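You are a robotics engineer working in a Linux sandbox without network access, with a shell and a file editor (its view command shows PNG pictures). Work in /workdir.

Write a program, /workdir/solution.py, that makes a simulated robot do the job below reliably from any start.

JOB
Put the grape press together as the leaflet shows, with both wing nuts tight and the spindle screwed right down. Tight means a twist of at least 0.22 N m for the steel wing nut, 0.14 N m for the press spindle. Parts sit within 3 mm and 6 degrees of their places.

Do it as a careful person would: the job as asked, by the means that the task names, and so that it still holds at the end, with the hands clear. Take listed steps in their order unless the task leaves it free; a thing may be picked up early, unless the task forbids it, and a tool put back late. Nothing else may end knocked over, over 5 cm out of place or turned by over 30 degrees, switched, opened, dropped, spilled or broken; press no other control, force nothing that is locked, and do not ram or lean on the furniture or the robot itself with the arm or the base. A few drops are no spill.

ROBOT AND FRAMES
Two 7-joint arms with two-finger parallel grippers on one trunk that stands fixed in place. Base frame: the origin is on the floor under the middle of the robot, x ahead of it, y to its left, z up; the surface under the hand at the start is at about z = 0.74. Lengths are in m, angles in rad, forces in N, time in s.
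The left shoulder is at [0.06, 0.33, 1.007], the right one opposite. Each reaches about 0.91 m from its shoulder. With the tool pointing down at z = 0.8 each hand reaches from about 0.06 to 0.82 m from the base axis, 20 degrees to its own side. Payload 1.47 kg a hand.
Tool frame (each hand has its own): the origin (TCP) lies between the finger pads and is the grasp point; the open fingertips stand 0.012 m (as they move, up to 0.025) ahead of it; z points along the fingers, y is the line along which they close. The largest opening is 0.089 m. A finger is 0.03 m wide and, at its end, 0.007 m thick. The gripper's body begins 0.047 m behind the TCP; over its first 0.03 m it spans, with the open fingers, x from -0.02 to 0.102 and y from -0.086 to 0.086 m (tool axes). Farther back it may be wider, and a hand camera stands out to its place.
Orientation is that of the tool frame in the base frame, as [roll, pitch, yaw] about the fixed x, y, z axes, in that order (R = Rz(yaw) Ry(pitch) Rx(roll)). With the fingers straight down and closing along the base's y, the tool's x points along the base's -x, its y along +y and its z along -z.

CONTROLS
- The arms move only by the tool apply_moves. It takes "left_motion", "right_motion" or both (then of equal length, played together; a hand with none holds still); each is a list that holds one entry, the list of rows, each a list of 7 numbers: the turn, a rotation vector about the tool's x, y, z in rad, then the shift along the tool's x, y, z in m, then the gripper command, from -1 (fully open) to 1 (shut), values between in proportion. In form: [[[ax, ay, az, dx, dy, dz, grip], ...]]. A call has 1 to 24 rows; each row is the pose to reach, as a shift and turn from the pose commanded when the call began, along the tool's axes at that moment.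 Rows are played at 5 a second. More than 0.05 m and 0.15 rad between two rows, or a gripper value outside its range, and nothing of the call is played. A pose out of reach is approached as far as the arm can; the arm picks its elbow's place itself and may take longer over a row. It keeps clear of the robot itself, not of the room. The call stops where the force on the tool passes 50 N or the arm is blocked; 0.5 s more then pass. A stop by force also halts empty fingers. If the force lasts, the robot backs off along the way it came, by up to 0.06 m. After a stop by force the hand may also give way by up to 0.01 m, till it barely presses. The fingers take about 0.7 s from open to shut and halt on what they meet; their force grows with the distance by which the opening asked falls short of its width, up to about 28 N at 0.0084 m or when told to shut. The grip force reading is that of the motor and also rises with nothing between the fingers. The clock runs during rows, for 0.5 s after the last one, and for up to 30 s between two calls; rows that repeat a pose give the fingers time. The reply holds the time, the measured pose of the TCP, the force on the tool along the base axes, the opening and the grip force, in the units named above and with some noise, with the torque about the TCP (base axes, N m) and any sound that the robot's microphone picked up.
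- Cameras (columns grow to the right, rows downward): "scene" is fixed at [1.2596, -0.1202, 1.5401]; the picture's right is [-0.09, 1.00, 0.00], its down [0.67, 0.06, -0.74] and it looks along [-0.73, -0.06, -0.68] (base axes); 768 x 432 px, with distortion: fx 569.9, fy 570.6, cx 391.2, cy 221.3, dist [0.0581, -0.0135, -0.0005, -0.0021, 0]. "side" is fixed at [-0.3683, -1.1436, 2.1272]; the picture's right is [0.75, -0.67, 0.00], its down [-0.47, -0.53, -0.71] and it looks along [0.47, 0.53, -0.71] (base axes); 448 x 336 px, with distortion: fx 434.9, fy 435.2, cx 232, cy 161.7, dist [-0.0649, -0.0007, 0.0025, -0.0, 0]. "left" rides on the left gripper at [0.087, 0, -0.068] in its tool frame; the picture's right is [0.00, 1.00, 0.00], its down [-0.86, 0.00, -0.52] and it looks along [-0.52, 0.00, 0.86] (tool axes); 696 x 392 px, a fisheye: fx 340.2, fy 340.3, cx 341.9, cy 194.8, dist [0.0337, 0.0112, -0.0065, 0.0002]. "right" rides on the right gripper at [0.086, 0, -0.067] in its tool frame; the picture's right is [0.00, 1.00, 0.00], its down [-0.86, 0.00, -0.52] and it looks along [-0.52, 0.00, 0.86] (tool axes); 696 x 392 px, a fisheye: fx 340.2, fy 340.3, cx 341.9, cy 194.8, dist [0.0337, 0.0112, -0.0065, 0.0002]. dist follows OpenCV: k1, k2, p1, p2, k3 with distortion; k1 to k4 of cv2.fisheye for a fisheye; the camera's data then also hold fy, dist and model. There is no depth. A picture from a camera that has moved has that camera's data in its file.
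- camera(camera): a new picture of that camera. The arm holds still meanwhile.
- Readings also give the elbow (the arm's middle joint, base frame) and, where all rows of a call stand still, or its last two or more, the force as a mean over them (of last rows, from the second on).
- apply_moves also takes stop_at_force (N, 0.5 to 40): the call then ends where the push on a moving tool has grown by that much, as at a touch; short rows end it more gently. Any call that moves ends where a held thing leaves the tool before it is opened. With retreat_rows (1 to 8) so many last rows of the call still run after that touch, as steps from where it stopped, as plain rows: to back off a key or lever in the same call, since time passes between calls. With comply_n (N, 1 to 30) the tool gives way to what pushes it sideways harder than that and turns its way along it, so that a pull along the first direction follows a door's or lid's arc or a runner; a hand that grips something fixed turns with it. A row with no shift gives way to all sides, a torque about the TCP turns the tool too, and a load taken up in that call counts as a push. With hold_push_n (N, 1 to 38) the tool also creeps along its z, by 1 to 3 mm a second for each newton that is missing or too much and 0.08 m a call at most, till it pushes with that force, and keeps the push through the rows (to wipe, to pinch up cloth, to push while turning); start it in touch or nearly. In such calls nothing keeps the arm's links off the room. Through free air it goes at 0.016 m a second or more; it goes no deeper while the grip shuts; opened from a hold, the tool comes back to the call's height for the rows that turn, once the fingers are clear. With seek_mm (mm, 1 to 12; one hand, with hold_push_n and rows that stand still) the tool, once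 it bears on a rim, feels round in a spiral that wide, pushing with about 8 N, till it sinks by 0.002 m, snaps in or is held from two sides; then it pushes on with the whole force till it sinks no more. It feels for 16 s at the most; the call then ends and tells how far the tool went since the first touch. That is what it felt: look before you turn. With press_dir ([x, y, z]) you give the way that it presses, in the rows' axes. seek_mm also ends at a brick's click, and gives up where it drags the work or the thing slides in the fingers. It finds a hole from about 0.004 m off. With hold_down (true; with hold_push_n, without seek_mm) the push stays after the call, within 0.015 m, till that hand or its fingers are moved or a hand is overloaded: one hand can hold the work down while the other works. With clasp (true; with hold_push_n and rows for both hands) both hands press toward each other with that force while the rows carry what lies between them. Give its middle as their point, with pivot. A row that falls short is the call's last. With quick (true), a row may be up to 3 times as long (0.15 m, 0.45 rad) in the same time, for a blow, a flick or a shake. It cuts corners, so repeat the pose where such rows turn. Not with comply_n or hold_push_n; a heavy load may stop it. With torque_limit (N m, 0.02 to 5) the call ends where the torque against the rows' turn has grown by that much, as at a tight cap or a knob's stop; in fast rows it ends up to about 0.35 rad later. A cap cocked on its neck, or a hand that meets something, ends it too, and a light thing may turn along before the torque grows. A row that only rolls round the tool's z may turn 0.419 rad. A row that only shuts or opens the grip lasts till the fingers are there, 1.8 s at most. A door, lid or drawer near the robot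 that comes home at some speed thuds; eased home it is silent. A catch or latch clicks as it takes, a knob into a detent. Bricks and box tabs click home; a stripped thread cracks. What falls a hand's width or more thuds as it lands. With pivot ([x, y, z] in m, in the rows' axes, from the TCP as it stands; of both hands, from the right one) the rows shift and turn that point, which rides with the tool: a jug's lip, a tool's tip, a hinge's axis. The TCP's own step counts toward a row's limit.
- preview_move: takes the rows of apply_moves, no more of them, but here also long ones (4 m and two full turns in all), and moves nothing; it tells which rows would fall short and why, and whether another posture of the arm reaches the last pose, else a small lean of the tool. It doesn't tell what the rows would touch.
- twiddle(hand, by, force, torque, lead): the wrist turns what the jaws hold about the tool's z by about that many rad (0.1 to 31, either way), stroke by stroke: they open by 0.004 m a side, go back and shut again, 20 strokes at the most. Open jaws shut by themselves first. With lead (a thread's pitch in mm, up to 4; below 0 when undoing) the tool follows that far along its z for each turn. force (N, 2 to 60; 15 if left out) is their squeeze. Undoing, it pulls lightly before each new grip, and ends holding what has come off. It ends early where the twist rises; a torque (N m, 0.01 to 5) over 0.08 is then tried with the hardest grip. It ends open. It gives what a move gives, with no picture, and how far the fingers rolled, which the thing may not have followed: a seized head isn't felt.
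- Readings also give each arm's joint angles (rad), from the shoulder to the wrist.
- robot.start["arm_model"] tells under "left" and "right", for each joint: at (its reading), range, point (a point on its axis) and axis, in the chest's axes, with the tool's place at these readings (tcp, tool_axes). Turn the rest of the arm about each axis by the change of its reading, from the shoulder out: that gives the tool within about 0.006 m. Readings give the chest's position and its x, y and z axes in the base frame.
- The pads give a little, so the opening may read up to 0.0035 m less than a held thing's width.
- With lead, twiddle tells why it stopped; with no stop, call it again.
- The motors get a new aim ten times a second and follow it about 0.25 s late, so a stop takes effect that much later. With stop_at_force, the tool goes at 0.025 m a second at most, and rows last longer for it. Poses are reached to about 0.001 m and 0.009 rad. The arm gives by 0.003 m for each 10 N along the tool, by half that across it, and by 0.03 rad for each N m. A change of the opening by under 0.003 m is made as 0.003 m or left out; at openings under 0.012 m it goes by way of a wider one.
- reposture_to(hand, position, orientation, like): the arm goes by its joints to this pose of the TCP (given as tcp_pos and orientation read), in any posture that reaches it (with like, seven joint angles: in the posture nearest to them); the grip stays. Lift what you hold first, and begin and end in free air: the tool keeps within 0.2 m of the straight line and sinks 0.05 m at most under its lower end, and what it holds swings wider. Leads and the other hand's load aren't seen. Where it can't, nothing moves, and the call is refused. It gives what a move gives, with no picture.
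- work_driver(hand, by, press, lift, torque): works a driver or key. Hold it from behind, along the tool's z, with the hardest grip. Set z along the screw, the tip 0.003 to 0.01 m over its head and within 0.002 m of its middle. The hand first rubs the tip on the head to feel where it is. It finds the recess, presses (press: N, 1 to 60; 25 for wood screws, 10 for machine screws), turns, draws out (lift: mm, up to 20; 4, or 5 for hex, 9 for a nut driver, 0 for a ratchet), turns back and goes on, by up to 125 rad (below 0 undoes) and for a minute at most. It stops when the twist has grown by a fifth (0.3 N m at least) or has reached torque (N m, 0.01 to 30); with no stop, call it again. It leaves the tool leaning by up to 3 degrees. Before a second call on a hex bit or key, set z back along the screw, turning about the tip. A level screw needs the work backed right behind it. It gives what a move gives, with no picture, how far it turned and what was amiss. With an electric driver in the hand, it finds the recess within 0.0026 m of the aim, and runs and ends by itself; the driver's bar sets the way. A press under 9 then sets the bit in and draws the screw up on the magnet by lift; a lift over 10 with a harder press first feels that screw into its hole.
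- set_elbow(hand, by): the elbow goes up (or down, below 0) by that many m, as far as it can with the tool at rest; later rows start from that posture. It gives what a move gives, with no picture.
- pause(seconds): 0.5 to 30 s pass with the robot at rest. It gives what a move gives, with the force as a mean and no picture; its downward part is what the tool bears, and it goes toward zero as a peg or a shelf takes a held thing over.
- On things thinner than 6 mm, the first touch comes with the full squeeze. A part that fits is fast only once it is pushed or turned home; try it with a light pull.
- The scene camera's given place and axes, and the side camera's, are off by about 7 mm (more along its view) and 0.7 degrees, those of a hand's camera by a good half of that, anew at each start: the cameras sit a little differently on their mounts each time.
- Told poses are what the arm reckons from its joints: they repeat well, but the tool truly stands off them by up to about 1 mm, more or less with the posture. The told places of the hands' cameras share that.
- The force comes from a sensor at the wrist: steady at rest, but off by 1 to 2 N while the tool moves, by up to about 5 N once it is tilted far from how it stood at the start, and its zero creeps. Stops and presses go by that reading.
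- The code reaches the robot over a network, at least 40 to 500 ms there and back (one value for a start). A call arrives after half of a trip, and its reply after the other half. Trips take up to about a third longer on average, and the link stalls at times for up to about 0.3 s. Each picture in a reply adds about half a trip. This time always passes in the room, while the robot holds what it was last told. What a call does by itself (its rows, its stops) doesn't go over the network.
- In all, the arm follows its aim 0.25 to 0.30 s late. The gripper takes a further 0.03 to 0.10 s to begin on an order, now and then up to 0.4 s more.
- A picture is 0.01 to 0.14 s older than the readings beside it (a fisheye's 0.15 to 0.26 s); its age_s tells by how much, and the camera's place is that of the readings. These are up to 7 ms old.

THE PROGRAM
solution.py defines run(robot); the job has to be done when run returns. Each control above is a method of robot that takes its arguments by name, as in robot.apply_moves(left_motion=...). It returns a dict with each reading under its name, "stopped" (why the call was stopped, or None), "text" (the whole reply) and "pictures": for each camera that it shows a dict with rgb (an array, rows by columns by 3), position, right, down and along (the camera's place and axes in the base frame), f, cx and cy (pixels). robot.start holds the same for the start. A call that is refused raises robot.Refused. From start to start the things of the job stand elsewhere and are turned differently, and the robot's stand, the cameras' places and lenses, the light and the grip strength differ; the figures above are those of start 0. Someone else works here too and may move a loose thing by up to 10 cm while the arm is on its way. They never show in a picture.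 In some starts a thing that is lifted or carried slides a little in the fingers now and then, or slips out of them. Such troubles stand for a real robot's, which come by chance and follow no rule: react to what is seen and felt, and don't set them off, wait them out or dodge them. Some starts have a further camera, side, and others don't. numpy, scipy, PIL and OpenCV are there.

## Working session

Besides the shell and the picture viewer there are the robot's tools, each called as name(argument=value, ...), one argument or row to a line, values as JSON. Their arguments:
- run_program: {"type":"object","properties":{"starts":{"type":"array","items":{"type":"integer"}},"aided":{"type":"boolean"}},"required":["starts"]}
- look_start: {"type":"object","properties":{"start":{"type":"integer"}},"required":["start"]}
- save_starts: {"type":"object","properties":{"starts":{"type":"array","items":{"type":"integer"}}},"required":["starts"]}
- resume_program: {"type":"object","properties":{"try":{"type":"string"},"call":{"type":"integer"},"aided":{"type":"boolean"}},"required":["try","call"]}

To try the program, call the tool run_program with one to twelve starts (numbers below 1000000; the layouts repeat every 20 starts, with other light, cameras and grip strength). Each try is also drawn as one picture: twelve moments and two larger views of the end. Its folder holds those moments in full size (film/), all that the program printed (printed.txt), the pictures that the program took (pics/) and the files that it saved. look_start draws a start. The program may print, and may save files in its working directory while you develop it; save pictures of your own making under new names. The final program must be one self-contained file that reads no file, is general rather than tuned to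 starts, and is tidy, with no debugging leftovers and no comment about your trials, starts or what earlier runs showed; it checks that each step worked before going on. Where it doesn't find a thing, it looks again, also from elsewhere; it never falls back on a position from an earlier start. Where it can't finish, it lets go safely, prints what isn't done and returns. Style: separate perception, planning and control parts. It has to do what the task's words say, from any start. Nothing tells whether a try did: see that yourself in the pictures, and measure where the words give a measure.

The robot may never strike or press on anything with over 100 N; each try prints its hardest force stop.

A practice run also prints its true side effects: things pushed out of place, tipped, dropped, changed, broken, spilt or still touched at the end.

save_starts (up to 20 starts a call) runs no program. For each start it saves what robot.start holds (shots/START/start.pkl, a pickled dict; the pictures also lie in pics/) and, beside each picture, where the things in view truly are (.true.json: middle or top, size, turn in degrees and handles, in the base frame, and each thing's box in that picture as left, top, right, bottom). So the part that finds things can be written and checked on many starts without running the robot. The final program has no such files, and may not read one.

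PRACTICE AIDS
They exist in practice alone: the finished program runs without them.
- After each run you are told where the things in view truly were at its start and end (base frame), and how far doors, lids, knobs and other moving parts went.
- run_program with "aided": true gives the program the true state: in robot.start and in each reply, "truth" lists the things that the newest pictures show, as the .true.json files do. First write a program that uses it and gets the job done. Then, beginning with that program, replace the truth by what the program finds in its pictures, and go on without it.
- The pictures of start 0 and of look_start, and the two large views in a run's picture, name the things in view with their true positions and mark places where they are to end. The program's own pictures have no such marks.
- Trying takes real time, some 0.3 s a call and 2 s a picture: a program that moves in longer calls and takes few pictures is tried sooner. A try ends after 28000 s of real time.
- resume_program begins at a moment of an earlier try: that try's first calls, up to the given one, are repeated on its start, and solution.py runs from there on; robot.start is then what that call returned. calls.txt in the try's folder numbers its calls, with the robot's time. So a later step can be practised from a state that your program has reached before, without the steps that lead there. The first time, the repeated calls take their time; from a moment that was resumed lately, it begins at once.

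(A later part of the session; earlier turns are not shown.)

```bash
cd /workdir && cat src/p3d_finder.py src/p4a_kinematics.py
```

```text
RESTING = (0.005, 0.005, 0, 0, 0, 0.1)          # how a pose may be off: shifts and turns about level and upright axes
TUMBLED = (0.005, 0.005, 0.005, 0.15, 0.15, 0.15)
SURE, LIKELY, FAINT = 0.5, 0.34, 0.25           # ratings of a pose
WORKPLACE = np.array([(0.24, -0.74), (0.9, 0.6)])


def ranked(rated):
    return sorted(rated, key=lambda entry: -entry[0])


def best(rated):
    """The first in rank of some (rating, pose)."""
    return max(rated, key=lambda entry: entry[0], default=(0.0, np.eye(4)))


def likeliest(kind, at_rest, tumbled):
    """The best of some rated poses. A tumbled one that is hardly apart from one at rest speaks for that one."""
    def settled(frame):
        return next((rest for _, rest in at_rest if kind.distance(frame, rest) < 0.008 and kind.shiny), frame)

    return best(at_rest + [(rating, settled(frame)) for rating, frame in tumbled])


def around(point, reach):
    return point[:2] + np.array([[-reach], [reach]])


def level_grid(area, step, height):
    """Points that part an area, given by two corners, into squares no wider than step; and half a square's width."""
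    counts = np.ceil((area[1] - area[0]) / step - 1e-6).astype(int)
    widths = (area[1] - area[0]) / counts
    return np.array([(*(area[0] + widths * (np.array(index) + 0.5)), height) for index in np.ndindex(*counts)]), widths.max() / 2


class Finder:
    """Searches some views for things that are not yet in the scene."""

    def __init__(self, scene, views):
        self.scene = scene
        self.clues = [Clues(view, scene.things) for view in views]

    def enter(self, things):
        self.scene.things += things
        for entry in self.clues:
            entry.explain(things)

    def propose(self, kind, area, cell, rotations, count, rises=(0.0, 0.0)):
        """The likeliest poses in an area, at different places."""
        found, kept = [], []
        centres, half = level_grid(area, 42 * cell, TABLE)
        for centre in centres:
            clues = best_clues(self.clues, level_grid(around(centre, half), half / 2, TABLE + 0.02 + np.mean(rises))[0], 6)
            found += match(kind, clues, centre, half, cell, rotations, rises) if clues else []
        for _, frame in ranked(found)[:300]:
            if len(kept) < count and all(np.abs(carry(frame, kind.bounds) - carry(other, kind.bounds)).max() > 5 * cell for other in kept):
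                kept += [] if self.scene.clashes(kind, frame) else [frame]
        return kept

    def rate(self, kind, frame):
        """How well the views bear a pose out: about 0.5 or more for a true one that they show."""
        rates = np.array([entry.rate(kind, frame) for entry in best_clues(self.clues, carry(frame, kind.core), 6)] + [(0, 0, 0)])
        if not rates[:, 0].any():
            return 0.0
        edges, hue = np.average(rates[:, 1:], 0, rates[:, 0])
        return float(edges * min(1.0, 0.4 + hue))

    def settle(self, kind, frame, clues, doubt):
        frame = self.scene.refine([Thing(kind, frame)], [entry.view for entry in clues], doubt, (4, 3, 2, 1.5))[0][0]
        return 0.0 if self.scene.clashes(kind, frame) else self.rate(kind, frame), frame

    def polish(self, kind, frame, cell, doubt):
        """The best pose close to a rough one, and its rating."""
        clues, middle = best_clues(self.clues, carry(frame, kind.core), 6), carry(frame, kind.middle)
        if not clues:
            return 0.0, frame
        if kind.symmetry > 4 and abs(frame[2, 2]) > 0.99:
            doubt = (*doubt[:5], 0)
        step, rise = min(cell / kind.radius, 0.15), middle[2] - carry(resting(kind, frame[:3, :3]), kind.middle)[2]
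        turns = itertools.product(*[(-step, 0, step) if spread else (0,) for spread in doubt[3:]])
        rises = (max(rise - 2 * cell, 0), rise + 2 * cell) if doubt[2] else (rise, rise)
        frame = best(match(kind, clues, middle, 4 * cell, cell / 2, [turned(np.array(by)) @ frame[:3, :3] for by in turns], rises))[1]
        return self.settle(kind, frame, clues, doubt)

    def at_rest(self, kind, area, count=4, rotations=None):
        """Rated poses on the table, the best first."""
        cell = min(0.0025 + 0.02 * kind.radius, 0.006)
        frames = self.propose(kind, area, cell, rotations or kind.resting_turns(min(1.6 * cell / kind.radius, 0.3)), count)
        return ranked(self.polish(kind, frame, cell, RESTING) for frame in frames)

    def tumbled(self, kind, area, height, count=4):
        """Rated poses of any sort, up to a height over the table, the best first."""
        cell = 0.003 + 0.03 * kind.radius
        frames = self.propose(kind, area, cell, kind.all_turns(2.5 * cell), count, (0, height))
        return ranked(self.polish(kind, frame, cell, TUMBLED) for frame in frames)

    def on_axis(self, kind, frame, low, high, any_turn):
        """The rated pose of an upright thing that stands between low and high over frame, perhaps turned about its axis."""
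        clues, height = best_clues(self.clues, carry(frame, kind.core), 6), frame[2, 3] - TABLE
        if not clues:
            return 0.0, frame
        rotations = kind.resting_turns(0.08, [UPRIGHT]) if any_turn else [turned(Z * yaw_of(frame))]
        frame = best(match(kind, clues, frame[:3, 3], 0, 0.0012, rotations, (height + low, height + high)))[1]
        return self.settle(kind, frame, clues, (0.0005, 0.0005, 0.002, 0.005, 0.005, 0.05))

    def anywhere(self, kind, area, enough=SURE):
        """The best rated pose in an area: at rest on the table, or else leaning on something close to such a pose."""
        rated = self.at_rest(kind, area)
        doubtful = rated[:2] if kind.grips and (kind.shiny or best(rated)[0] < enough) else []
        return likeliest(kind, rated, [entry for _, frame in doubtful
                                       for entry in self.tumbled(kind, around(carry(frame, kind.middle), 0.035), 0.03, 3)])


# ======================================================================================================================
# Perception: the whole table, the cameras' mounts, and things that have moved
# ======================================================================================================================

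INVENTORY = (FULL_RACK, FULL_RACK, HOOP, PLATE, YOKE, STAND, LEAFLET, COLLAR, COLLAR, SPINDLE, NUT, NUT)


def align_mounts(clues, frame):
    """Sets the mounts so that all views agree on the base. Gives its pose."""
    marks, seen = few(BASE.skin, 12), []
    for entry in clues:
        points = carry(frame, BASE.core)
        if entry.sees(points, entry.view.project(points)).mean() > 0.7:
            turns = [turned(Z * yaw) @ frame[:3, :3] for yaw in (-0.04, 0, 0.04)]
            own = best(match(BASE, [entry], carry(frame, BASE.middle), 0.02, 0.002, turns, (-0.016, 0.016)))[1]
            seen.append((entry.view, entry.view.project(carry(own, marks))))
    mounts = list(dict.fromkeys(view.mount for view, _ in seen))

    def adopt(values):
        for mount, error in zip(mounts, values[3:].reshape(-1, 6)):
            mount.error = error * mount.doubt
        return shift(*values[:2] / 100) @ frame @ turn(Z, values[2] / 10)

    def misses(values):
        points = carry(adopt(values), marks)
        return np.concatenate([(view.project(points) - pixels).ravel() / 3 for view, pixels in seen] + [values[3:]])

    return adopt(least_squares(misses, np.zeros(3 + 6 * len(mounts)), loss="soft_l1").x) if seen else frame


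def calibrate(scene, views):
    """Fits the mounts and the large parts to the views, all at once."""
    things = [thing for thing in scene.things if thing.kind in (BASE, HOOP, PLATE, YOKE)]
    mounts = list(dict.fromkeys(view.mount for view in views))
    for thing, (frame, _) in zip(things, scene.refine(things, views, RESTING, (4, 3, 2, 1.5, 1, 1), mounts)):
        thing.frame = frame


def calibrate_each(scene, views):
    """Fits each mount anew to its own views alone, so that neither arm's errors bend the other's."""
    for mount in dict.fromkeys(view.mount for view in views):
        own = [view for view in views if view.mount is mount]
        scene.base.frame = align_mounts([Clues(view) for view in own], scene.base.frame)
        calibrate(scene, own)


def find_base(scene, views):
    """Finds the base in views whose mounts are not yet known, and the mounts by it. Tells whether it did."""
    finder = Finder(scene, views)
    for frame in finder.propose(BASE, WORKPLACE, 0.006, BASE.resting_turns(0.08), 3):
        frame = align_mounts(finder.clues, frame)
        spout = level_grid(around(-0.108 * X, 0.008), 0.004, 0.03)[0]
        frame = max((frame, frame @ turn(Z, math.pi)),
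                    key=lambda side: sum(entry.sample(carry(side, spout), 1)[:, BINS + RED].mean() for entry in finder.clues))
        trial = Scene([Thing(BASE, frame)])
        calibrate(trial, views)
        if finder.rate(BASE, trial.base.frame) > LIKELY:
            scene.things += trial.things
            return True
    return False


def take_stock(scene, views, kinds):
    """Adds things of these kinds to the scene. Gives the kinds that the views do not show."""
    finder, missing = Finder(scene, views), []
    for kind in kinds:
        if kind is LEAFLET:
            behind = scene.base.frame[:2, 3] + np.array([(0.2, -0.3), (0.45, 0.3)])
            rating, frame = best(finder.at_rest(kind, behind, 6, [turned(Z * yaw) for yaw in np.arange(-0.7, 0.7, 0.035)]))
        else:
            rating, frame = finder.anywhere(kind, WORKPLACE, LIKELY)
        note("  stock", kind.name, "%.2f" % rating, frame[:3, 3], "%.2f" % yaw_of(frame), frame[2, :3])
        if rating < (0.6 if kind is LEAFLET else 1) * LIKELY:
            missing.append(kind)
        elif kind is FULL_RACK:
            finder.enter([Thing(RACK, frame)] + [Thing(STAVE, frame @ slot) for slot in SLOTS])
        else:
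            finder.enter([Thing(kind, frame)])
    scene.note_ground()
    return missing


def follow_carriers(scene, views, point, carriers):
    """Finds those of the carriers that are near a point anew, each as one piece with what it carries."""
    for carrier in carriers:
        if np.linalg.norm((carrier.middle - point)[:2]) < carrier.kind.radius + 0.02:
            parts = [carrier, *scene.riders(carrier)]
            whole = Kind("whole", [solid for part in parts for solid in placed(part.kind.solids, inverse(carrier.frame) @ part.frame)],
                         carrier.kind.hue)
            finder = Finder(scene.without(*parts), views)
            rating, frame = finder.polish(whole, carrier.frame, 0.003, RESTING)
            if rating < LIKELY:
                turns = [turned(Z * yaw) @ carrier.frame[:3, :3] for yaw in np.arange(-0.8, 0.81, 0.05)]
                rating, frame = best([(rating, frame)] + finder.at_rest(whole, around(carrier.middle, 0.11), 3, turns))
            note("  carrier", carrier.kind.name, "%.2f" % rating, 1000 * (frame - carrier.frame)[:3, 3])
            if rating > FAINT:
                scene.move(carrier, frame)


def find_closely(scene, view, thing):
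    """The rated pose of a thing that should be about where it was.

    A stave in a rack is placed by the whole rack. A shiny thing misleads a single view, so its pose is only rated.
    """
    in_rack = any(thing in scene.riders(rack) for rack in scene.of(RACK))
    follow_carriers(scene, [view], thing.middle, scene.of(RACK) if in_rack else [])
    finder, pivot = Finder(scene.without(thing), [view]), pose(thing.middle)
    if in_rack or thing.kind.shiny:
        return finder.rate(thing.kind, thing.frame), thing.frame
    yaws = (0, -0.35, 0.35) if thing.kind.symmetry < 4 and thing.kind.girth < 0.03 else (0,)
    return best(finder.polish(thing.kind, pivot @ turn(Z, yaw) @ inverse(pivot) @ thing.frame, 0.002, RESTING) for yaw in yaws)


def find_near(scene, views, thing):
    """The best rated pose of a thing that was last at its pose in the scene, and may have been moved or dropped."""
    kind, finder = thing.kind, Finder(scene.without(thing), views)
    height = float(carry(thing.frame, kind.skin)[:, 2].min()) - TABLE
    rated = finder.at_rest(kind, around(thing.middle, 0.125))
    if best(rated)[0] >= SURE and not kind.shiny:
        return best(rated)
    return likeliest(kind, rated, [finder.polish(kind, thing.frame, 0.003, TUMBLED)]
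                     + finder.tumbled(kind, around(thing.middle, 0.09), min(max(height, 0.04), 0.16), 6))


def find_in_hand(view, kind, held):
    """A held thing's pose in the tool's frame. It may have slid or swung between the pads since it was at held."""
    down, pads = unit(-view.tool[2, :3] * (1, 0, 1)), shift(z=0.018)
    slides = [down * slide + held[:3, 2] * (1, 0, 1) * along
              for along in ((0, -0.003, 0.003) if kind.shiny else (0,)) for slide in (0, 0.003, 0.006)]
    rated = []
    for slide, swing in itertools.product(slides, (0, -0.05, 0.05, -0.12, 0.12, -0.2, 0.2)):
        start = pose(slide) @ pads @ turn(Y, swing)
        body = Body(placed(kind.solids, inverse(pads) @ held), start, (0.0003, 0.00002, 0.0005, 0.001, 0.008, 0.01), in_hand=True, step=0.001)
        fit([(body, view)], (5, 3, 2, 1.5))
        rated.append((body.support - 0.03 * bool(slide.any() or swing) - 0.2 * abs(swing), body.frame @ inverse(pads) @ held))
        if rated[0][0] > 0.9:
            break
    return best(rated)


# ======================================================================================================================
# Planning: what the arms reach
# ======================================================================================================================

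def facing(position, heading, lean=0.0):
    """A tool pose with the fingers down and the camera looking along heading; lean swings the fingers that way."""
    return pose(position, turned(Z * heading) @ turned(-Y * lean) @ np.diag([-1.0, 1.0, -1.0]))


def heading_of(tool):
    return math.atan2(-tool[0, 1], tool[1, 1])


class Kinematics:
    """An arm's joints, from the model that the robot gives."""

    def __init__(self, model, chest):
        self.at = np.array(model["at"], float)
        self.range = np.array(model["range"], float)
        self.points = carry(chest, model["point"])
        self.axes = unit(np.array(model["axis"], float) @ chest[:3, :3].T)
        self.tool = chest @ pose(model["tcp"], np.array(model["tool_axes"], float).T)
        self.shoulder = self.points[0]
        self.sense = float(np.sign(self.axes[0, 2]))
        self.length = float(np.sum(np.linalg.norm(np.diff(self.points[[1, 3, 5]], axis=0), axis=1)))
        wrist = carry(inverse(self.tool), self.points[5])
        self.hand_length, self.wrist_offset = -wrist[2], math.hypot(wrist[0], wrist[1])

    def slack(self, tool):
        """How far the arm is from being stretched out at this pose."""
        shoulder = carry(inverse(tool), self.shoulder)
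        return self.length - math.hypot(math.hypot(shoulder[0], shoulder[1]) - self.wrist_offset, shoulder[2] + self.hand_length)

    def forward(self, joints):
        """The tool's pose, and each joint's point and axis."""
        frame, points, axes = np.eye(4), np.zeros((7, 3)), np.zeros((7, 3))
        for index, rotation in enumerate(Rotation.from_rotvec(self.axes * (joints - self.at)[:, None]).as_matrix()):
            point = self.points[index]
            points[index], axes[index] = carry(frame, point), frame[:3, :3] @ self.axes[index]
            frame = frame @ pose(point - rotation @ point, rotation)
        return frame @ self.tool, points, axes

    def solve(self, tool):
        """Joint angles that reach the pose with the elbow up, or None."""
        out = tool[:3, 3] - 0.25 * tool[:3, 2] - self.shoulder
        joints = np.array([self.sense * math.atan2(out[1], out[0]), 0.1, 0, 1.7, 0, 1.4, 0])
        start = self.forward(joints)[0]
        joints[6] = self.sense * wrap(heading_of(start) - heading_of(tool))
        free = [0, 1, 3, 4, 5, 6]
        for _ in range(25):
            frame, points, axes = self.forward(joints)
            miss = np.r_[tool[:3, 3] - frame[:3, 3], 0.3 * rotation_vector(tool[:3, :3] @ frame[:3, :3].T)]
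            if np.linalg.norm(miss) < 3e-4:
                joints[6] = wrap(joints[6])
                return joints
            slopes = np.c_[np.cross(axes, frame[:3, 3] - points), 0.3 * axes][free].T
            step = slopes.T @ np.linalg.solve(slopes @ slopes.T + 1e-4 * np.eye(6), miss)
            joints[free] += step * min(1.0, 0.6 / np.abs(step).max())
        return None

    def roll(self, joints):
        """How far the last joint is turned about the tool's z."""
        return self.sense * joints[6]

    def cramped(self, joints):
        return min(np.min(joints - self.range[:, 0]), np.min(self.range[:, 1] - joints)) < 0.2

    def drawn_in(self, tool, bend=0.0):
        """The pose, drawn toward the shoulder as far as the arm needs."""
        way = turned(Z * bend) @ unit((self.shoulder - tool[:3, 3]) * (1, 1, 0))
        for _ in range(12):
            lack = 0.008 - self.slack(tool)
            if lack < 0.001:
                break
            tool = pose(way * lack) @ tool
        return tool

    def bearing(self, point):
        return math.atan2(point[1] - self.shoulder[1], point[0] - self.shoulder[0])

    def swing(self, start, goal):
        """Poses from start to goal, in half rows, turning whichever way round the wrist allows."""
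        states = []
        for frame in (start, goal):
            tilt = unit(np.cross(-Z, frame[:3, 2])) * math.acos(np.clip(-frame[2, 2], -1, 1))
            bearing = self.bearing(frame[:3, 3] - self.hand_length * frame[:3, 2])
            heading = bearing + math.pi + wrap(heading_of(turned(-tilt) @ frame[:3, :3]) - bearing - math.pi)
            states.append(np.r_[frame[:3, 3], tilt, heading])
        change = states[1] - states[0]
        rows = max(1, math.ceil(max(np.linalg.norm(change[:3]) / 0.04, np.linalg.norm(change[3:]) / 0.135)))
        return [pose(state[:3], turned(state[3:6])) @ facing((0, 0, 0), state[6]) for state in np.linspace(*states, 2 * rows + 1)]
```

```bash
cd /workdir && cat src/p4b_planner.py src/p5a_arm.py
```

```text
# ======================================================================================================================
# Planning: grips, places to put things down, and ways that keep clear
# ======================================================================================================================

HOVER = 0.05                # how far the hand stands over a grip before it goes down
REGRIP_COST = 4.0


def lowest(frame, boxes):
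    """The height over the table of the lowest corner of boxes that are given in a frame."""
    return float(carry(frame, boxes[:, CORNERS, np.arange(3)])[..., 2].min()) - TABLE


def arched(heights):
    """The lowest profile over the heights that has no dip."""
    heights = np.array(heights)
    for start, end in itertools.combinations(range(len(heights)), 2):
        heights[start:end] = np.maximum(heights[start:end], heights[start] + (heights[end] - heights[start]) * np.arange(end - start) / (end - start))
    return heights


class Obstacles:
    """The surfaces of things, as points."""

    def __init__(self, things):
        points = np.concatenate([carry(thing.frame, thing.kind.skin) for thing in things] + [np.zeros((1, 3))])
        self.points = points[np.argsort(points[:, 2])]

    def above(self, height):
        return self.points[np.searchsorted(self.points[:, 2], height):]

    def room(self, frame, boxes, enough):
        """The least distance, up to enough, from boxes that are given in a frame."""
        points = carry(inverse(frame), self.above(TABLE + lowest(frame, boxes) - enough))
        points = points[np.all((points > boxes[:, 0].min(0) - enough) & (points < boxes[:, 1].max(0) + enough), 1)]
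        for low, high in boxes:
            outside = np.maximum(low - points, points - high)
            outside = outside[outside.max(1) < enough]
            if len(outside):
                enough = min(enough, float(np.min(np.linalg.norm(np.maximum(outside, 0), axis=1) + np.minimum(outside.max(1), 0))))
        return enough

    def lift(self, frame, boxes, margin):
        """How far boxes that are given in a frame have to be raised to pass over everything with a margin."""
        floor = lowest(frame, boxes)
        lift, points = max(margin - floor, 0.0), self.above(TABLE + floor - margin)
        corners = carry(frame, boxes[:, CORNERS, np.arange(3)]).reshape(-1, 3)[:, :2]
        points = points[np.all((points[:, :2] > corners.min(0) - 1.5 * margin) & (points[:, :2] < corners.max(0) + 1.5 * margin), 1)]
        points, up = carry(inverse(frame), points), np.where(np.abs(frame[2, :3]) < 1e-6, 1e-6, frame[2, :3])
        for low, high in boxes if len(points) else ():
            first, second = (points - low + margin) / up, (points - high - margin) / up
            leave = np.maximum(first, second).min(1)
            lift = leave[leave > np.minimum(first, second).max(1)].max(initial=lift)
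        return float(lift)

    def forearm_room(self, joint_points):
        balls = np.linspace(joint_points[5], joint_points[3], 5)
        points = self.above(balls[:, 2].min() - 0.1)
        return float(np.linalg.norm(points[:, None] - balls, axis=2).min(initial=1.0)) - 0.065


class Move:
    """An arm takes a thing by a grip and puts it at goal. turn tells which of the thing's like sides the grip is on."""

    def __init__(self, thing, arm, grip, turn, goal, final, cost):
        self.thing, self.arm, self.grip, self.turn, self.goal, self.final, self.cost = thing, arm, grip, turn, goal, final, cost


class Shove:
    """An arm slides a thing along the table by some way, with shut fingers that go from start to end."""

    def __init__(self, thing, arm, start, end, way, cost):
        self.thing, self.arm, self.start, self.end, self.way, self.cost = thing, arm, start, end, way, cost


class Planner:
    """Chooses arms, grips and ways. spent are the tool's poses of failed grips and of detours: they are not repeated for ever."""

    def __init__(self, arms, scene):
        self.arms, self.scene = arms, scene
        self.spent = []

    def slack(self, point):
        """For each arm, how easily it reaches a point from above."""
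        return [arm.kinematics.slack(facing(point, 0)) for arm in self.arms]

    def hardest(self, seats):
        """The seat that is farthest out: it is filled while there is most room around it."""
        return min(seats, key=lambda seat: max(self.slack((self.scene.base.frame @ seat.place)[:3, 3])))

    def tipping(self, tool, pivot):
        """The arm that best reaches a pose, and the least outward tilt about a pivot that it needs for that."""
        arm = self.arms[int(np.argmax(self.slack(tool[:3, 3])))]
        across = np.cross(turned(Z * arm.kinematics.bearing(pivot)) @ X, Z)
        tilts = [pose(pivot, turned(across * angle)) @ pose(-pivot) for angle in np.arange(0, 0.121, 0.01)]
        return arm, next((tilt for tilt in tilts if arm.kinematics.slack(shift(z=0.03) @ tilt @ tool) > 0.008), tilts[-1])

    def goal(self, seat):
        """The pose in which a thing is let go over its seat."""
        frame = self.scene.base.frame @ shift(z=seat.drop) @ seat.place
        return self.tipping(frame @ seat.thread.grip.tool, frame[:3, 3])[1] @ frame if seat.thread else frame

    def winding(self, frame, grip):
        """The arm and the tool's pose for screwing on a thing, with the wrist wound back; None where it is out of reach."""
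        tool = frame @ grip.tool
        arm, tilt = self.tipping(tool, carry(tool, Z * fingertip(grip.width)))
        joints = arm.kinematics.solve(tilt @ tool)
        if joints is None:
            return arm, None
        beyond = arm.kinematics.roll(joints) + 0.65
        return arm, tilt @ tool @ turn(Z, wrap(beyond, math.pi) - beyond)

    def obstacles(self, without=None):
        return Obstacles([thing for thing in self.scene.things if thing is not without])

    @staticmethod
    def posture_cost(kinematics, tool, obstacles):
        """How awkward the pose is for the arm: infinite where it is out of reach."""
        joints = kinematics.solve(tool)
        if joints is None or abs(joints[6]) > 2.55 or abs(joints[4]) > 2.0 or joints[5] < 0.2 or joints[3] > 2.85:
            return math.inf
        if obstacles.forearm_room(kinematics.forward(joints)[1]) < 0.01:
            return math.inf
        return 0.08 * joints[6] ** 2 + 2 * max(abs(joints[6]) - 2.0, 0) + 0.3 * joints[4] ** 2 + 2 * max(0.5 - joints[5], 0)

    def cost(self, arm, tool, grip, obstacles):
        """What it costs to have the hand at a grip: infinite where it cannot come down there."""
        boxes = grip.boxes
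        if tool[2, 2] > -0.5 or lowest(tool, boxes) < 0.0005 or lowest(tool, boxes[8:]) < 0.008:
            return math.inf
        slack = min(arm.kinematics.slack(shift(z=rise) @ tool) for rise in (0, 0.03))
        if slack < 0.004:
            return math.inf
        fingers = obstacles.room(tool, boxes[[0, 1, 4, 5]], 0.008)
        if fingers < 0.0005:
            return math.inf
        hand = obstacles.room(tool, boxes[[2, 3, 6, 7, *range(8, len(boxes))]], 0.02)
        if hand < 0.002:
            return math.inf
        repeats = sum(np.abs(tool - other)[:3, 3].max() < 0.008 and np.abs(tool - other).max() < 0.2 for other in self.spent)
        if repeats > 1:
            return math.inf
        return (self.posture_cost(arm.kinematics, tool, obstacles) + 2 * max(1 - slack / 0.03, 0) ** 2 + 2 * repeats
                + 2 * (1 - fingers / 0.008) ** 2 + 2 * (1 - hand / 0.02) ** 2)

    def options(self, kind, frame, obstacles, holds, setting_down=False):
        """For each (arm, grip) that can be at a thing in this pose: the least cost, and the thing's turn for it."""
        found, sides = {}, kind.sides(frame)
        for arm, grip in holds:
            cant = grip.cant if setting_down and frame[2, 2] > 0.9 else np.eye(4)
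            cost, index = min((self.cost(arm, frame @ like @ cant @ grip.tool, grip, obstacles), index) for index, like in enumerate(sides))
            if cost < math.inf:
                found[arm, grip] = cost, sides[index]
        return found

    def takes(self, kind, frame, obstacles):
        """The options for taking up a thing in this pose, without those at which the hand would land on the thing itself."""
        itself, options = Obstacles([Thing(kind, frame)]), self.options(kind, frame, obstacles, itertools.product(self.arms, kind.grips))
        return {(arm, grip): (cost, like) for (arm, grip), (cost, like) in options.items()
                if itself.room(frame @ like @ grip.tool, grip.boxes, 0.002) > -0.002}

    def free_spots(self, kind, obstacles, count=8):
        """Places on the table with room around them, apart from one another."""
        grid = np.array([point[:2] for point in level_grid(WORKPLACE, 0.02, TABLE)[0] if self.scene.on_ground(point, 0.015)])
        room = cKDTree(obstacles.points[:, :2]).query(grid)[0] - kind.radius
        far = np.min([np.linalg.norm(grid - arm.kinematics.shoulder[:2], axis=1) for arm in self.arms], 0)
        merit = np.where(room > 0.015, np.minimum(room, 0.07) - 0.15 * np.abs(far - 0.5), -np.inf)
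        spots = []
        while len(spots) < count and merit.max() > -np.inf:
            spots.append(grid[merit.argmax()])
            merit[np.linalg.norm(grid - spots[-1], axis=1) < 0.09] = -np.inf
        return spots

    def rests(self, kind, obstacles):
        """Poses in which a thing may be put down between two grips."""
        frames = []
        for (x, y), rest in itertools.product(self.free_spots(kind, obstacles), kind.rests):
            span = 2 * math.pi / (len(kind.turns) if rest[2, 2] > 0.9 else 1)
            middle = carry(rest, kind.middle)
            frames += [shift(x, y, TABLE) @ turn(Z, yaw) @ shift(-middle[0], -middle[1]) @ rest
                       for yaw in np.arange(0, span - 1e-6, math.pi / 4)]
        return frames

    def next_move(self, things, goal, final_grips):
        """The first move on the best way for one of the things to its goal, by way of the table where it has to be."""
        kind = things[0].kind
        holds = list(itertools.product(self.arms, kind.grips))
        obstacles = self.obstacles(things[0] if len(things) == 1 else None)
        onward = {hold: (cost, goal @ like, True) for hold, (cost, like)
                  in self.options(kind, goal, obstacles, [hold for hold in holds if hold[1] in final_grips]).items()}
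        takes = [(thing, self.takes(kind, thing.frame, self.obstacles(thing))) for thing in things]

        def best():
            moves = [Move(thing, *hold, like, *onward[hold][1:], cost + hold[1].cost + onward[hold][0])
                     for thing, options in takes for hold, (cost, like) in options.items() if hold in onward]
            return min(moves, key=lambda move: move.cost, default=None)

        if onward and (best() is None or best().cost > 2 * REGRIP_COST):
            stations, newest = self.rests(kind, obstacles), list(onward)
            for last in (False, True):
                wanted = [hold for hold in holds if not last or any(hold in options for _, options in takes)]
                newest = self.lead_back(kind, stations, obstacles, onward, newest, wanted)
        return best()

    def parking_spot(self, arm, kind, grip):
        """A pose on the table in which an arm can put down what it holds by this grip, or None."""
        obstacles = self.obstacles()
        spots = [(cost, frame @ like) for frame in self.rests(kind, obstacles)
                 for cost, like in self.options(kind, frame, obstacles, [(arm, grip)], True).values()]
        return min(spots, key=lambda spot: spot[0], default=(0, None))[1]

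    def lead_back(self, kind, stations, obstacles, onward, holds, wanted):
        """Adds to onward the wanted holds that can put the thing down where one of the given holds can take it up."""
        ways = []
        for frame in stations:
            costs = [cost + hold[1].cost + onward[hold][0] for hold, (cost, _) in self.options(kind, frame, obstacles, holds).items()]
            if costs:
                ways.append((REGRIP_COST + min(costs), frame))
        added = set()
        for rest, frame in sorted(ways, key=lambda way: way[0]):
            hopeful = [hold for hold in wanted if rest + 0.5 < onward.get(hold, (math.inf,))[0]]
            for hold, (cost, like) in self.options(kind, frame, obstacles, hopeful, True).items():
                if cost + rest < onward.get(hold, (math.inf,))[0]:
                    onward[hold] = cost + rest, frame @ like, False
                    added.add(hold)
        return [hold for hold in wanted if hold in added]

    def shove(self, things):
        """The best way to slide one of the things to where it can be gripped, or None."""
        shoves, everything = [], self.obstacles()
        for thing in things:
            kind, others, points = thing.kind, self.obstacles(thing), carry(thing.frame, thing.kind.skin)
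            for heading, length in itertools.product(np.arange(16) * math.pi / 8, (0.025, 0.05, 0.08)):
                way, across = turned(Z * heading).T[:2]
                frames = [pose(way * length * share) @ thing.frame for share in (0.33, 0.67, 1)]
                if any(self.scene.clashes(kind, frame, thing) for frame in frames) or not self.scene.on_ground(carry(frames[-1], kind.middle), 0):
                    continue
                onward = [cost + grip.cost for (_, grip), (cost, _) in self.takes(kind, frames[-1], others).items()]
                for arm, aside, lean, side in itertools.product(self.arms, (0, -0.3, 0.3), (0, 0.25, 0.5), (1, -1)) if onward else ():
                    lane = thing.middle + across * aside * kind.radius
                    behind = ((points - lane) @ way)[np.abs((points - lane) @ across) < 0.016].min(initial=0) - 0.018 - 0.02 * lean
                    outward = np.cross(turned(Z * arm.kinematics.bearing(lane)) @ X, Z)
                    start = pose(lane + way * behind, turned(outward * lean)) @ turn(Z, heading + side * math.pi / 2) @ SHOVING.tool
                    start = shift(z=points[:, 2].min() - TABLE + 0.002 - lowest(start, hand_boxes(0, fingertip(0))[:2])) @ start
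                    end = pose(way * (length + 0.011)) @ start
                    cost = self.cost(arm, start, SHOVING, everything) + min(onward) + 6 * abs(aside) + 2 * lean + 10 * length
                    if cost < math.inf:
                        shoves.append(Shove(thing, arm, start, end, way * length, cost + self.cost(arm, end, SHOVING, others)))
        return min((shove for shove in shoves if shove.cost < math.inf), key=lambda shove: shove.cost, default=None)

    @staticmethod
    def hand_parts(arm, load):
        """The boxes of the hand, as it is and as it will be, and of its load; each set with its frame in the tool's."""
        parts = [(np.eye(4), hand_boxes(opening, fingertip(min(opening, 0.03)))) for opening in {arm.opening, max(arm.opening, arm.asked_opening)}]
        return parts + ([(load.frame, load.kind.bounds[None])] if load else [])

    def viewpoint(self, arm, target, distance, heading, floor, load=None):
        """A pose from which the camera has the target just clear of the fingers, with the hand floor over the table at least."""
        kinematics, obstacles, ahead = arm.kinematics, self.obstacles(), turned(Z * heading) @ X
        upright = facing(ahead * (0.087 - 0.34 * distance) + Z * (0.94 * distance - 0.068), heading)
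        across = np.cross(turned(Z * kinematics.bearing(target)) @ X, Z)
        for tilt in np.arange(0, 0.61, 0.05):
            tool = pose(target, turned(across * tilt)) @ upright
            if kinematics.slack(tool) > 0.012:
                break
        for _ in range(4):
            tool = kinematics.drawn_in(tool)
            tool = shift(z=max(max(floor - lowest(tool @ offset, boxes), obstacles.lift(tool @ offset, boxes, 0.03))
                               for offset, boxes in self.hand_parts(arm, load))) @ tool
        return kinematics.drawn_in(tool)

    def way(self, arm, goal, load=None):
        """Poses that take the hand and its load over whatever stands between it and goal."""
        obstacles, kinematics, parts = self.obstacles(), arm.kinematics, self.hand_parts(arm, load)

        def room(tool):
            return min(obstacles.room(tool @ offset, boxes, 0.012) for offset, boxes in parts)

        track, best = kinematics.swing(arm.aim, goal), None
        wanted = min(room(arm.aim), room(goal)) - 0.002
        for margin, bend in itertools.product((0.022, 0.012, 0.006), (0, 0.7, -0.7)):
            poses = [kinematics.drawn_in(tool, bend) for tool in track]
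            for _ in range(5):
                lifts = [max(obstacles.lift(tool @ offset, boxes, margin) for offset, boxes in parts) for tool in poses]
                if max(lifts) < 0.002:
                    break
                heights = arched([tool[2, 3] + lift for tool, lift in zip(poses, lifts)])
                poses = [kinematics.drawn_in(shift(z=height - tool[2, 3]) @ tool, bend) for tool, height in zip(track, heights)]
            ends = between(arm.aim, poses[0], 0.01) + between(poses[-1], goal, 0.01)
            merit = min(min(map(room, ends)) - wanted, 0.004 - max(lifts), min(map(kinematics.slack, poses)))
            if best is None or merit > best[0]:
                best = merit, [arm.aim, poses[0], *poses[::2], poses[-1], goal]
            if merit >= 0:
                break
        return [tool for start, end in zip(best[1], best[1][1:]) for tool in between(start, end, 0.047, 0.145)]


# ======================================================================================================================
# Control: moving an arm
# ======================================================================================================================

class Trouble(Exception):
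    """A step did not go as planned."""


class Arm:
    """One arm with its hand and camera. aim is the commanded pose of the tool, tool the measured one."""

    def __init__(self, robot, side):
        start = robot.start
        self.robot, self.side = robot, side
        self.kinematics = Kinematics(start["arm_model"][side], pose(start["chest position"], np.array(start["chest axes"]).T))
        self.mount = Mount()
        self.asked_opening = FULL_OPENING
        self.bias, self.pairs = np.zeros(3), []
        self.note(start)
        self.aim = self.tool

    def note(self, reply):
        side = self.side
        self.reading = pose(reply[side + "_tcp_pos"], Rotation.from_euler("xyz", reply[side + "_orientation"]).as_matrix())
        self.tool = pose(self.bias) @ self.reading
        self.joints = np.array(reply[side + "_joint angles"], float)
        self.roll = self.kinematics.roll(self.joints)
        self.opening = float(reply[side + "_width"])
        self.force = np.array(reply.get(side + "_mean force", reply[side + "_wrist_force"]), float)
        self.torque = np.array(reply[side + "_ft_torque"], float)
        self.stopped = reply["stopped"]
        self.short = any(key.startswith(side + " hand out of reach") for key in reply)
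        self.reply = reply

    def play(self, poses, **options):
        """Runs the tool through the poses. Tells whether it got to the end."""
        poses, grip = list(poses), np.clip(1 - 2 * self.asked_opening / FULL_OPENING, -1, 1)
        while poses:
            rows, back = [], inverse(self.aim)
            for step in (back @ entry for entry in poses[:24]):
                rotation = rotation_vector(step)
                if rows and np.linalg.norm(rotation) > 2.9:
                    break
                rows.append([float(value) for value in (*rotation, *step[:3, 3], grip)])
            self.note(self.robot.apply_moves(**{self.side + "_motion": [rows]}, **options))
            if self.stopped or self.short:
                self.aim = self.tool
                return False
            self.aim, poses = poses[len(rows) - 1], poses[len(rows):]
        return True

    def set_opening(self, opening):
        self.asked_opening = opening
        self.play([self.aim] * 2)

    def reposture(self, goal):
        """Goes to the pose by the joints, into the posture with the elbow up."""
        joints = self.kinematics.solve(goal)
        self.note(self.robot.reposture_to(hand=self.side, position=[float(value) for value in goal[:3, 3]], like=joints.tolist(),
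                                          orientation=Rotation.from_matrix(goal[:3, :3]).as_euler("xyz").tolist()))
        self.aim = self.tool

    def look(self):
        """Takes a picture. The camera's place is the finest reading of the tool's pose, so aim is set by it."""
        picture = self.robot.camera(camera=self.side)["pictures"][self.side]
        told = told_place(picture)
        self.pairs.append((self.reading, told))
        self.aim = self.tool = told @ inverse(self.camera_on_tool())
        return View(picture, self.mount, self.tool, placed(finger_screens(self.opening), self.tool))

    def camera_on_tool(self):
        """The camera's told place in the tool's frame, set apart from the steady bias of the tool's readings."""
        slopes = np.concatenate([np.c_[tool[:3, :3], np.eye(3)] for tool, _ in self.pairs] + [np.eye(6)[3:] * 0.5])
        offsets = np.concatenate([(camera - tool)[:3, 3] for tool, camera in self.pairs] + [np.zeros(3)])
        place, self.bias = np.linalg.lstsq(slopes, offsets, rcond=None)[0].reshape(2, 3)
        return pose(place, Rotation.from_matrix([tool[:3, :3].T @ camera[:3, :3] for tool, camera in self.pairs]).mean().as_matrix())
```

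```bash
cd /workdir && cat src/p5b_handling.py
```

```text
# ======================================================================================================================
# Control: looking, taking, carrying, setting down and screwing
# ======================================================================================================================

TOUCH = 5.0                 # the force at which a guarded move stops
CLEAR = 0.028               # how far the hand rises to come clear of a grip
STROKE_END = 1.25           # the wrist's roll at which a screwing stroke ends
ALOFT = TABLE + 0.34        # the tool's height at which the arm may go by its joints


class Hands:
    """Both arms, one at work at a time. Its load is not in the scene, and has its pose in the tool's frame."""

    def __init__(self, arms, scene):
        self.arms, self.scene, self.planner = arms, scene, Planner(arms, scene)
        self.arm, self.load, self.grip = arms[0], None, None

    @staticmethod
    def parking(arm):
        return facing((0.4, math.copysign(0.55, arm.kinematics.shoulder[1]), ALOFT), math.pi)

    def make_ready(self):
        for arm in self.arms:
            arm.reposture(self.parking(arm))

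    def park(self):
        """Takes the hand up and aside, and sets the arm into its plain posture."""
        arm = self.arm
        if arm.tool[2, 3] < ALOFT - 0.01:
            aloft = arm.kinematics.drawn_in(facing((*arm.tool[:2, 3], ALOFT), heading_of(arm.tool)))
            if not self.move(self.planner.way(arm, aloft, self.load)) and arm.tool[2, 3] < ALOFT - 0.08:
                raise Trouble("the %s arm does not come up" % arm.side)
        arm.reposture(self.parking(arm))

    def use(self, arm):
        if arm is not self.arm:
            self.park()
        self.arm = arm

    def over(self, tool, rise):
        return self.arm.kinematics.drawn_in(shift(z=rise) @ tool)

    def move(self, poses, **options):
        """Runs the tool through the poses, and notices a load that slips out. Tells whether it got to the end."""
        through = self.arm.play(poses, **options)
        if self.load and ("left the tool" in (self.arm.stopped or "") or self.arm.opening < 0.4 * self.grip.width):
            raise Trouble("the %s slipped out of the fingers" % self.unload().kind.name)
        return through

    def travel(self, goal):
        """Goes to a pose over whatever is in the way; by way of the parking place if the arm has twisted itself."""
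        arm = self.arm
        if arm.kinematics.cramped(arm.joints) or (abs(arm.joints[2]) > 1.1 and not self.load):
            note("    re-park", arm.side, arm.joints)
            self.park()
        if not self.move(self.planner.way(arm, goal, self.load) + [goal] * 2):
            raise Trouble("the %s arm did not get through" % arm.side)

    def free(self):
        """Puts down what the hand holds, and takes it up from wherever a move has left it."""
        arm = self.arm
        if self.load:
            spot = self.planner.parking_spot(arm, self.load.kind, self.grip)
            return self.let_go() if spot is None else self.set_down(spot)
        if arm.asked_opening == 0:
            arm.set_opening(max(arm.opening + 2 * GAP, 0.02))
        if arm.tool[2, 3] < TABLE + 0.25:
            arm.play(between(arm.aim, self.over(arm.aim, CLEAR)), stop_at_force=3 * TOUCH)

    def look(self):
        view = self.arm.look()
        view.screens += placed(self.load.kind.solids, view.tool @ self.load.frame) if self.load else []
        return view

    def look_at(self, target, distance, heading, floor):
        self.travel(self.planner.viewpoint(self.arm, target, distance, heading, floor, self.load))
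        return self.look()

    def look_around(self, target, arm=None):
        """Three views of a point from close by."""
        self.use(arm or self.arms[int(np.argmax(self.planner.slack(target)))])
        if not self.load:
            self.arm.asked_opening = FULL_OPENING
        ahead = self.arm.kinematics.bearing(target) + math.pi
        return [self.look_at(target, 0.24, ahead + swing, 0.12) for swing in (-2.1, 0, 2.1)]

    def sweep(self, offset):
        """Views of the whole table, from over the tallest thing on it."""
        views = []
        for arm, rows in zip(self.arms, ((0.42, 0.2, -0.02), (-0.54, -0.32, -0.1))):
            self.use(arm)
            arm.asked_opening, swing = FULL_OPENING, math.copysign(math.pi / 2, arm.kinematics.shoulder[1])
            for index, (heading, x) in enumerate(((math.pi + swing, 0.56), (math.pi, 0.62), (math.pi - swing, 0.56))):
                views += [self.look_at(np.array([x, y, TABLE]) + offset, 0.39, heading, 0.28) for y in rows[::(-1) ** index]]
        return views

    def come_down(self, tool, slow):
        """Goes straight down to the pose, slowly for the last stretch. Gives how far above it a touch stopped the hand."""
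        top = max(self.arm.aim[2, 3] - tool[2, 3] - 0.01, slow)
        rises = np.r_[np.arange(top, slow + 0.002, -0.01), np.linspace(slow, 0, 1 + math.ceil(slow / 0.0025)), 0]
        poses = [self.arm.aim] + [self.over(tool, rise) if rise > CLEAR else shift(z=rise) @ tool for rise in rises]
        self.move([step for start, end in zip(poses, poses[1:]) for step in between(start, end)], stop_at_force=TOUCH)
        return self.arm.tool[2, 3] - tool[2, 3]

    def pinch(self, tool, grip, name):
        """Comes down to a grip and shuts the fingers on it."""
        arm = self.arm
        gap = self.come_down(tool, 0.012)
        if gap < 0.003:
            if arm.stopped:
                self.move([shift(z=0.0015) @ arm.aim])
            arm.set_opening(0.0)
        note("    pinch gap %.4f width %.4f" % (gap, arm.opening), arm.force)
        if gap >= 0.003 or abs(arm.opening - grip.width) > min(0.003, 0.6 * grip.width):
            self.planner.spent.append(tool)
            raise Trouble("the fingers did not get hold of the " + name)

    def take(self, move):
        """Looks at the thing from over it, grips it and lifts it clear."""
        thing, grip = move.thing, move.grip
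        self.use(move.arm)
        self.arm.asked_opening = grip.opening
        self.travel(self.over(thing.frame @ move.turn @ grip.tool, HOVER))
        rating, frame = find_closely(self.scene, self.look(), thing)
        note("  take", thing.kind.name, self.arm.side, "grip", grip in thing.kind.grips and thing.kind.grips.index(grip), "cost %.1f rating %.2f" % (move.cost, rating), "moved", 1000 * (frame - thing.frame)[:3, 3], "t", self.arm.reply["time"], "j3 %.1f" % self.arm.joints[2], "call", self.arm.robot.n)
        if rating < FAINT:
            self.planner.spent.append(thing.frame @ move.turn @ grip.tool)
            raise Trouble("the %s is not where it was" % thing.kind.name)
        thing.frame = frame
        self.pinch(frame @ move.turn @ grip.tool, grip, thing.kind.name)
        self.scene.things.remove(thing)
        self.load, self.grip, thing.frame = thing, grip, inverse(grip.tool)
        self.move([self.over(self.arm.aim, CLEAR)])

    def unload(self):
        thing, self.load = self.load, None
        thing.frame = self.arm.tool @ thing.frame
        self.scene.things.append(thing)
        return thing

    def let_go(self):
        """Opens the fingers and draws them back: along themselves, where they grip the thing from its side."""
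        arm = self.arm
        self.unload()
        arm.set_opening(self.grip.opening)
        away = [arm.aim @ shift(z=-0.04)] if self.grip.tool[2, 2] > -0.8 else [self.over(arm.aim, rise) for rise in (CLEAR / 2, HOVER)]
        self.move(away + away[-1:])

    def hold_over(self, goal, rise):
        self.travel(self.over(goal @ inverse(self.load.frame), rise))
        return self.see_load()

    def see_load(self):
        """Sees how the load sits in the fingers. Gives the view."""
        view = self.arm.look()
        support, frame = find_in_hand(view, self.load.kind, self.load.frame)
        note("    in hand %.2f" % support, 1000 * (frame - inverse(self.grip.tool))[:3, 3], rotation_vector(frame @ self.grip.tool))
        if support > 0.4:
            self.load.frame = frame
        view.screens += placed(self.load.kind.solids, view.tool @ self.load.frame)
        return view

    def set_down(self, goal):
        """Puts the load on the table."""
        canted = goal @ self.grip.cant if goal[2, 2] > 0.9 else goal
        self.hold_over(canted, 0.03)
        gap = self.come_down(shift(z=-0.0015) @ canted @ inverse(self.load.frame), 0.008)
        note("    set down gap %.4f" % gap, self.arm.force)
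        thing = self.load
        self.planner.spent.append(canted @ self.grip.tool)
        self.let_go()
        thing.frame, thing.seen_close = goal, thing.seen_close and not thing.kind.shiny

    def insert(self, goal, seat):
        """Puts the load into its seat, feeling for the opening where it catches."""
        arm, base = self.arm, self.scene.base
        place = inverse(base.frame) @ goal
        for enough in (0.65, 0.45, 0.45):
            view = self.hold_over(base.frame @ place, seat.rise)
            frame, support = self.scene.refine([base], [view], (0.002, 0.002, 0.0003, 0, 0, 0.005))[0]
            note("    base %.2f" % support, 1000 * (frame - base.frame)[:3, 3])
            if support < enough or apart(frame, base.frame) > 0.0035:
                follow_carriers(self.scene, self.look_around(base.middle, arm), base.middle, [base])
                continue
            self.scene.move(base, shift(z=TABLE - frame[2, 3]) @ frame)
            tool = shift(z=-0.001) @ frame @ place @ inverse(self.load.frame)
            gap, seated = self.come_down(tool, seat.mouth + 0.004), max(seat.mouth / 2, 0.004)
            note("    lowered gap %.4f" % gap, arm.force)
            if seated < gap < seat.mouth + 0.005:
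                self.move([arm.aim] * 2, hold_push_n=TOUCH, seek_mm=seat.seek_mm, press_dir=(-arm.aim[2, :3]).tolist())
                arm.aim, gap = arm.tool, arm.tool[2, 3] - tool[2, 3]
                if gap > 0.002:
                    gap = self.come_down(shift(z=-gap) @ arm.tool, min(gap, seat.mouth))
                note("    sought gap %.4f" % gap, arm.force)
            if gap <= seated:
                return self.let_go()
            self.move([self.over(arm.aim, 0.01)])
        raise Trouble("the %s does not go into its place" % self.load.kind.name)

    def shove(self, shove):
        """Slides a thing along the table with shut fingers."""
        self.use(shove.arm)
        self.arm.asked_opening = 0.0
        self.travel(self.over(shove.start, HOVER))
        self.planner.spent.append(shove.start)
        gap = self.come_down(shove.start, 0.012)
        note("  shove", shove.thing.kind.name, shove.way, "gap %.4f" % gap)
        if gap < 0.004:
            rise = shift(z=gap + 0.001 if self.arm.stopped else 0)
            self.move(between(self.arm.aim, rise @ shove.start) + between(rise @ shove.start, rise @ shove.end, 0.005), stop_at_force=2 * TOUCH)
            shove.thing.frame = pose(shove.way) @ shove.thing.frame
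        self.move([self.over(pose(-0.006 * unit(shove.way)) @ self.arm.aim, rise) for rise in (0.002, CLEAR)])

    def wind_back(self, seat):
        """Readies the arm that is to screw the seat's part. Gives the tool's pose for its first stroke."""
        arm, tool = self.planner.winding(seat.thing.frame, seat.thread.grip)
        if tool is None:
            raise Trouble("no arm reaches the " + seat.kind.name)
        self.use(arm)
        arm.asked_opening = seat.thread.grip.opening
        return tool

    def screw(self, seat, tool):
        """Turns the seat's part down its thread, half a turn at a time, till it is tight or should long have been."""
        arm, thread = self.arm, seat.thread
        if self.come_down(tool, 0.012) > 0.004:
            raise Trouble("the fingers do not get down to the " + seat.kind.name)
        for _ in range(6 + math.ceil(2 * thread.travel / thread.pitch)):
            force, torque = arm.force, arm.torque
            arm.set_opening(0.0)
            self.check_hold(seat)
            if not seat.started:
                tool = self.start_thread(seat, tool)
            angle = max(STROKE_END - arm.roll, 0.5)
            rows = math.ceil(angle / (0.4 if seat.height > 2 * thread.pitch else 0.14))
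            pressed = tool @ shift(z=thread.pitch * angle / (2 * math.pi) + 0.0003)
            through = not seat.tight and self.move([pressed @ turn(Z, angle * row / rows) for row in range(rows + 1)], torque_limit=0.1)
            note("    stroke h %.4f w %.4f" % (seat.height, arm.opening), arm.force - force, arm.torque - torque, "j7 %.2f" % arm.roll, through)
            seat.tight = not through and self.tighten(thread.twist, torque)
            rolled = wrap(rotation_vector(inverse(tool) @ arm.aim)[2] - angle / 2) + angle / 2
            sink = min(thread.pitch * rolled / (2 * math.pi), seat.height)
            seat.height -= sink
            side = np.clip(0.00007 * (arm.force - force) * (1, 1, 0), -0.001, 0.001) if through and angle > 2 else np.zeros(3)
            arm.set_opening(thread.opening)
            if seat.tight:
                return
            back = math.pi if arm.roll - math.pi > -2.2 else 0.0
            tool = pose(side - Z * sink) @ tool @ turn(Z, rolled - back)
            self.move(arm.aim @ turn(Z, -back * row / 8) for row in range(1, 9))
            arm.asked_opening = thread.grip.opening
            self.move([tool] * 2)
        seat.started = False

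    def check_hold(self, seat):
        if abs(self.arm.opening - seat.thread.grip.width) > 0.003:
            raise Trouble("the fingers have no hold of the " + seat.kind.name)

    def start_thread(self, seat, tool):
        """Lifts a part that has slid past the start of its thread, and lowers it gently till it bears. Gives the tool's pose there."""
        self.move(between(tool, shift(z=seat.thread.travel + 0.006) @ tool, 0.001), stop_at_force=0.6 * TOUCH)
        gap = self.come_down(tool, max(self.arm.tool[2, 3] - tool[2, 3], 0.001))
        note("    start thread gap %.4f" % gap, self.arm.force)
        self.check_hold(seat)
        seat.started, seat.height = True, np.clip(gap, 0, seat.thread.travel)
        return shift(z=gap) @ tool

    def tighten(self, twist, zero):
        """Turns on in small steps till the twist is reached, or the wrist has to wind back. Tells which."""
        arm = self.arm
        self.move([arm.aim] * 2)
        while True:
            lack = twist - float((zero - arm.torque) @ arm.aim[:3, 2])
            note("      twist %.2f j7 %.2f w %.4f" % (twist - lack, arm.roll, arm.opening))
            if lack <= 0 or arm.roll > STROKE_END + 0.9:
                return lack <= 0
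            if not self.move([arm.aim @ turn(Z, np.clip(lack / 2, 0.03, 0.1))] * 3):
                raise Trouble("the wrist does not turn on")
```

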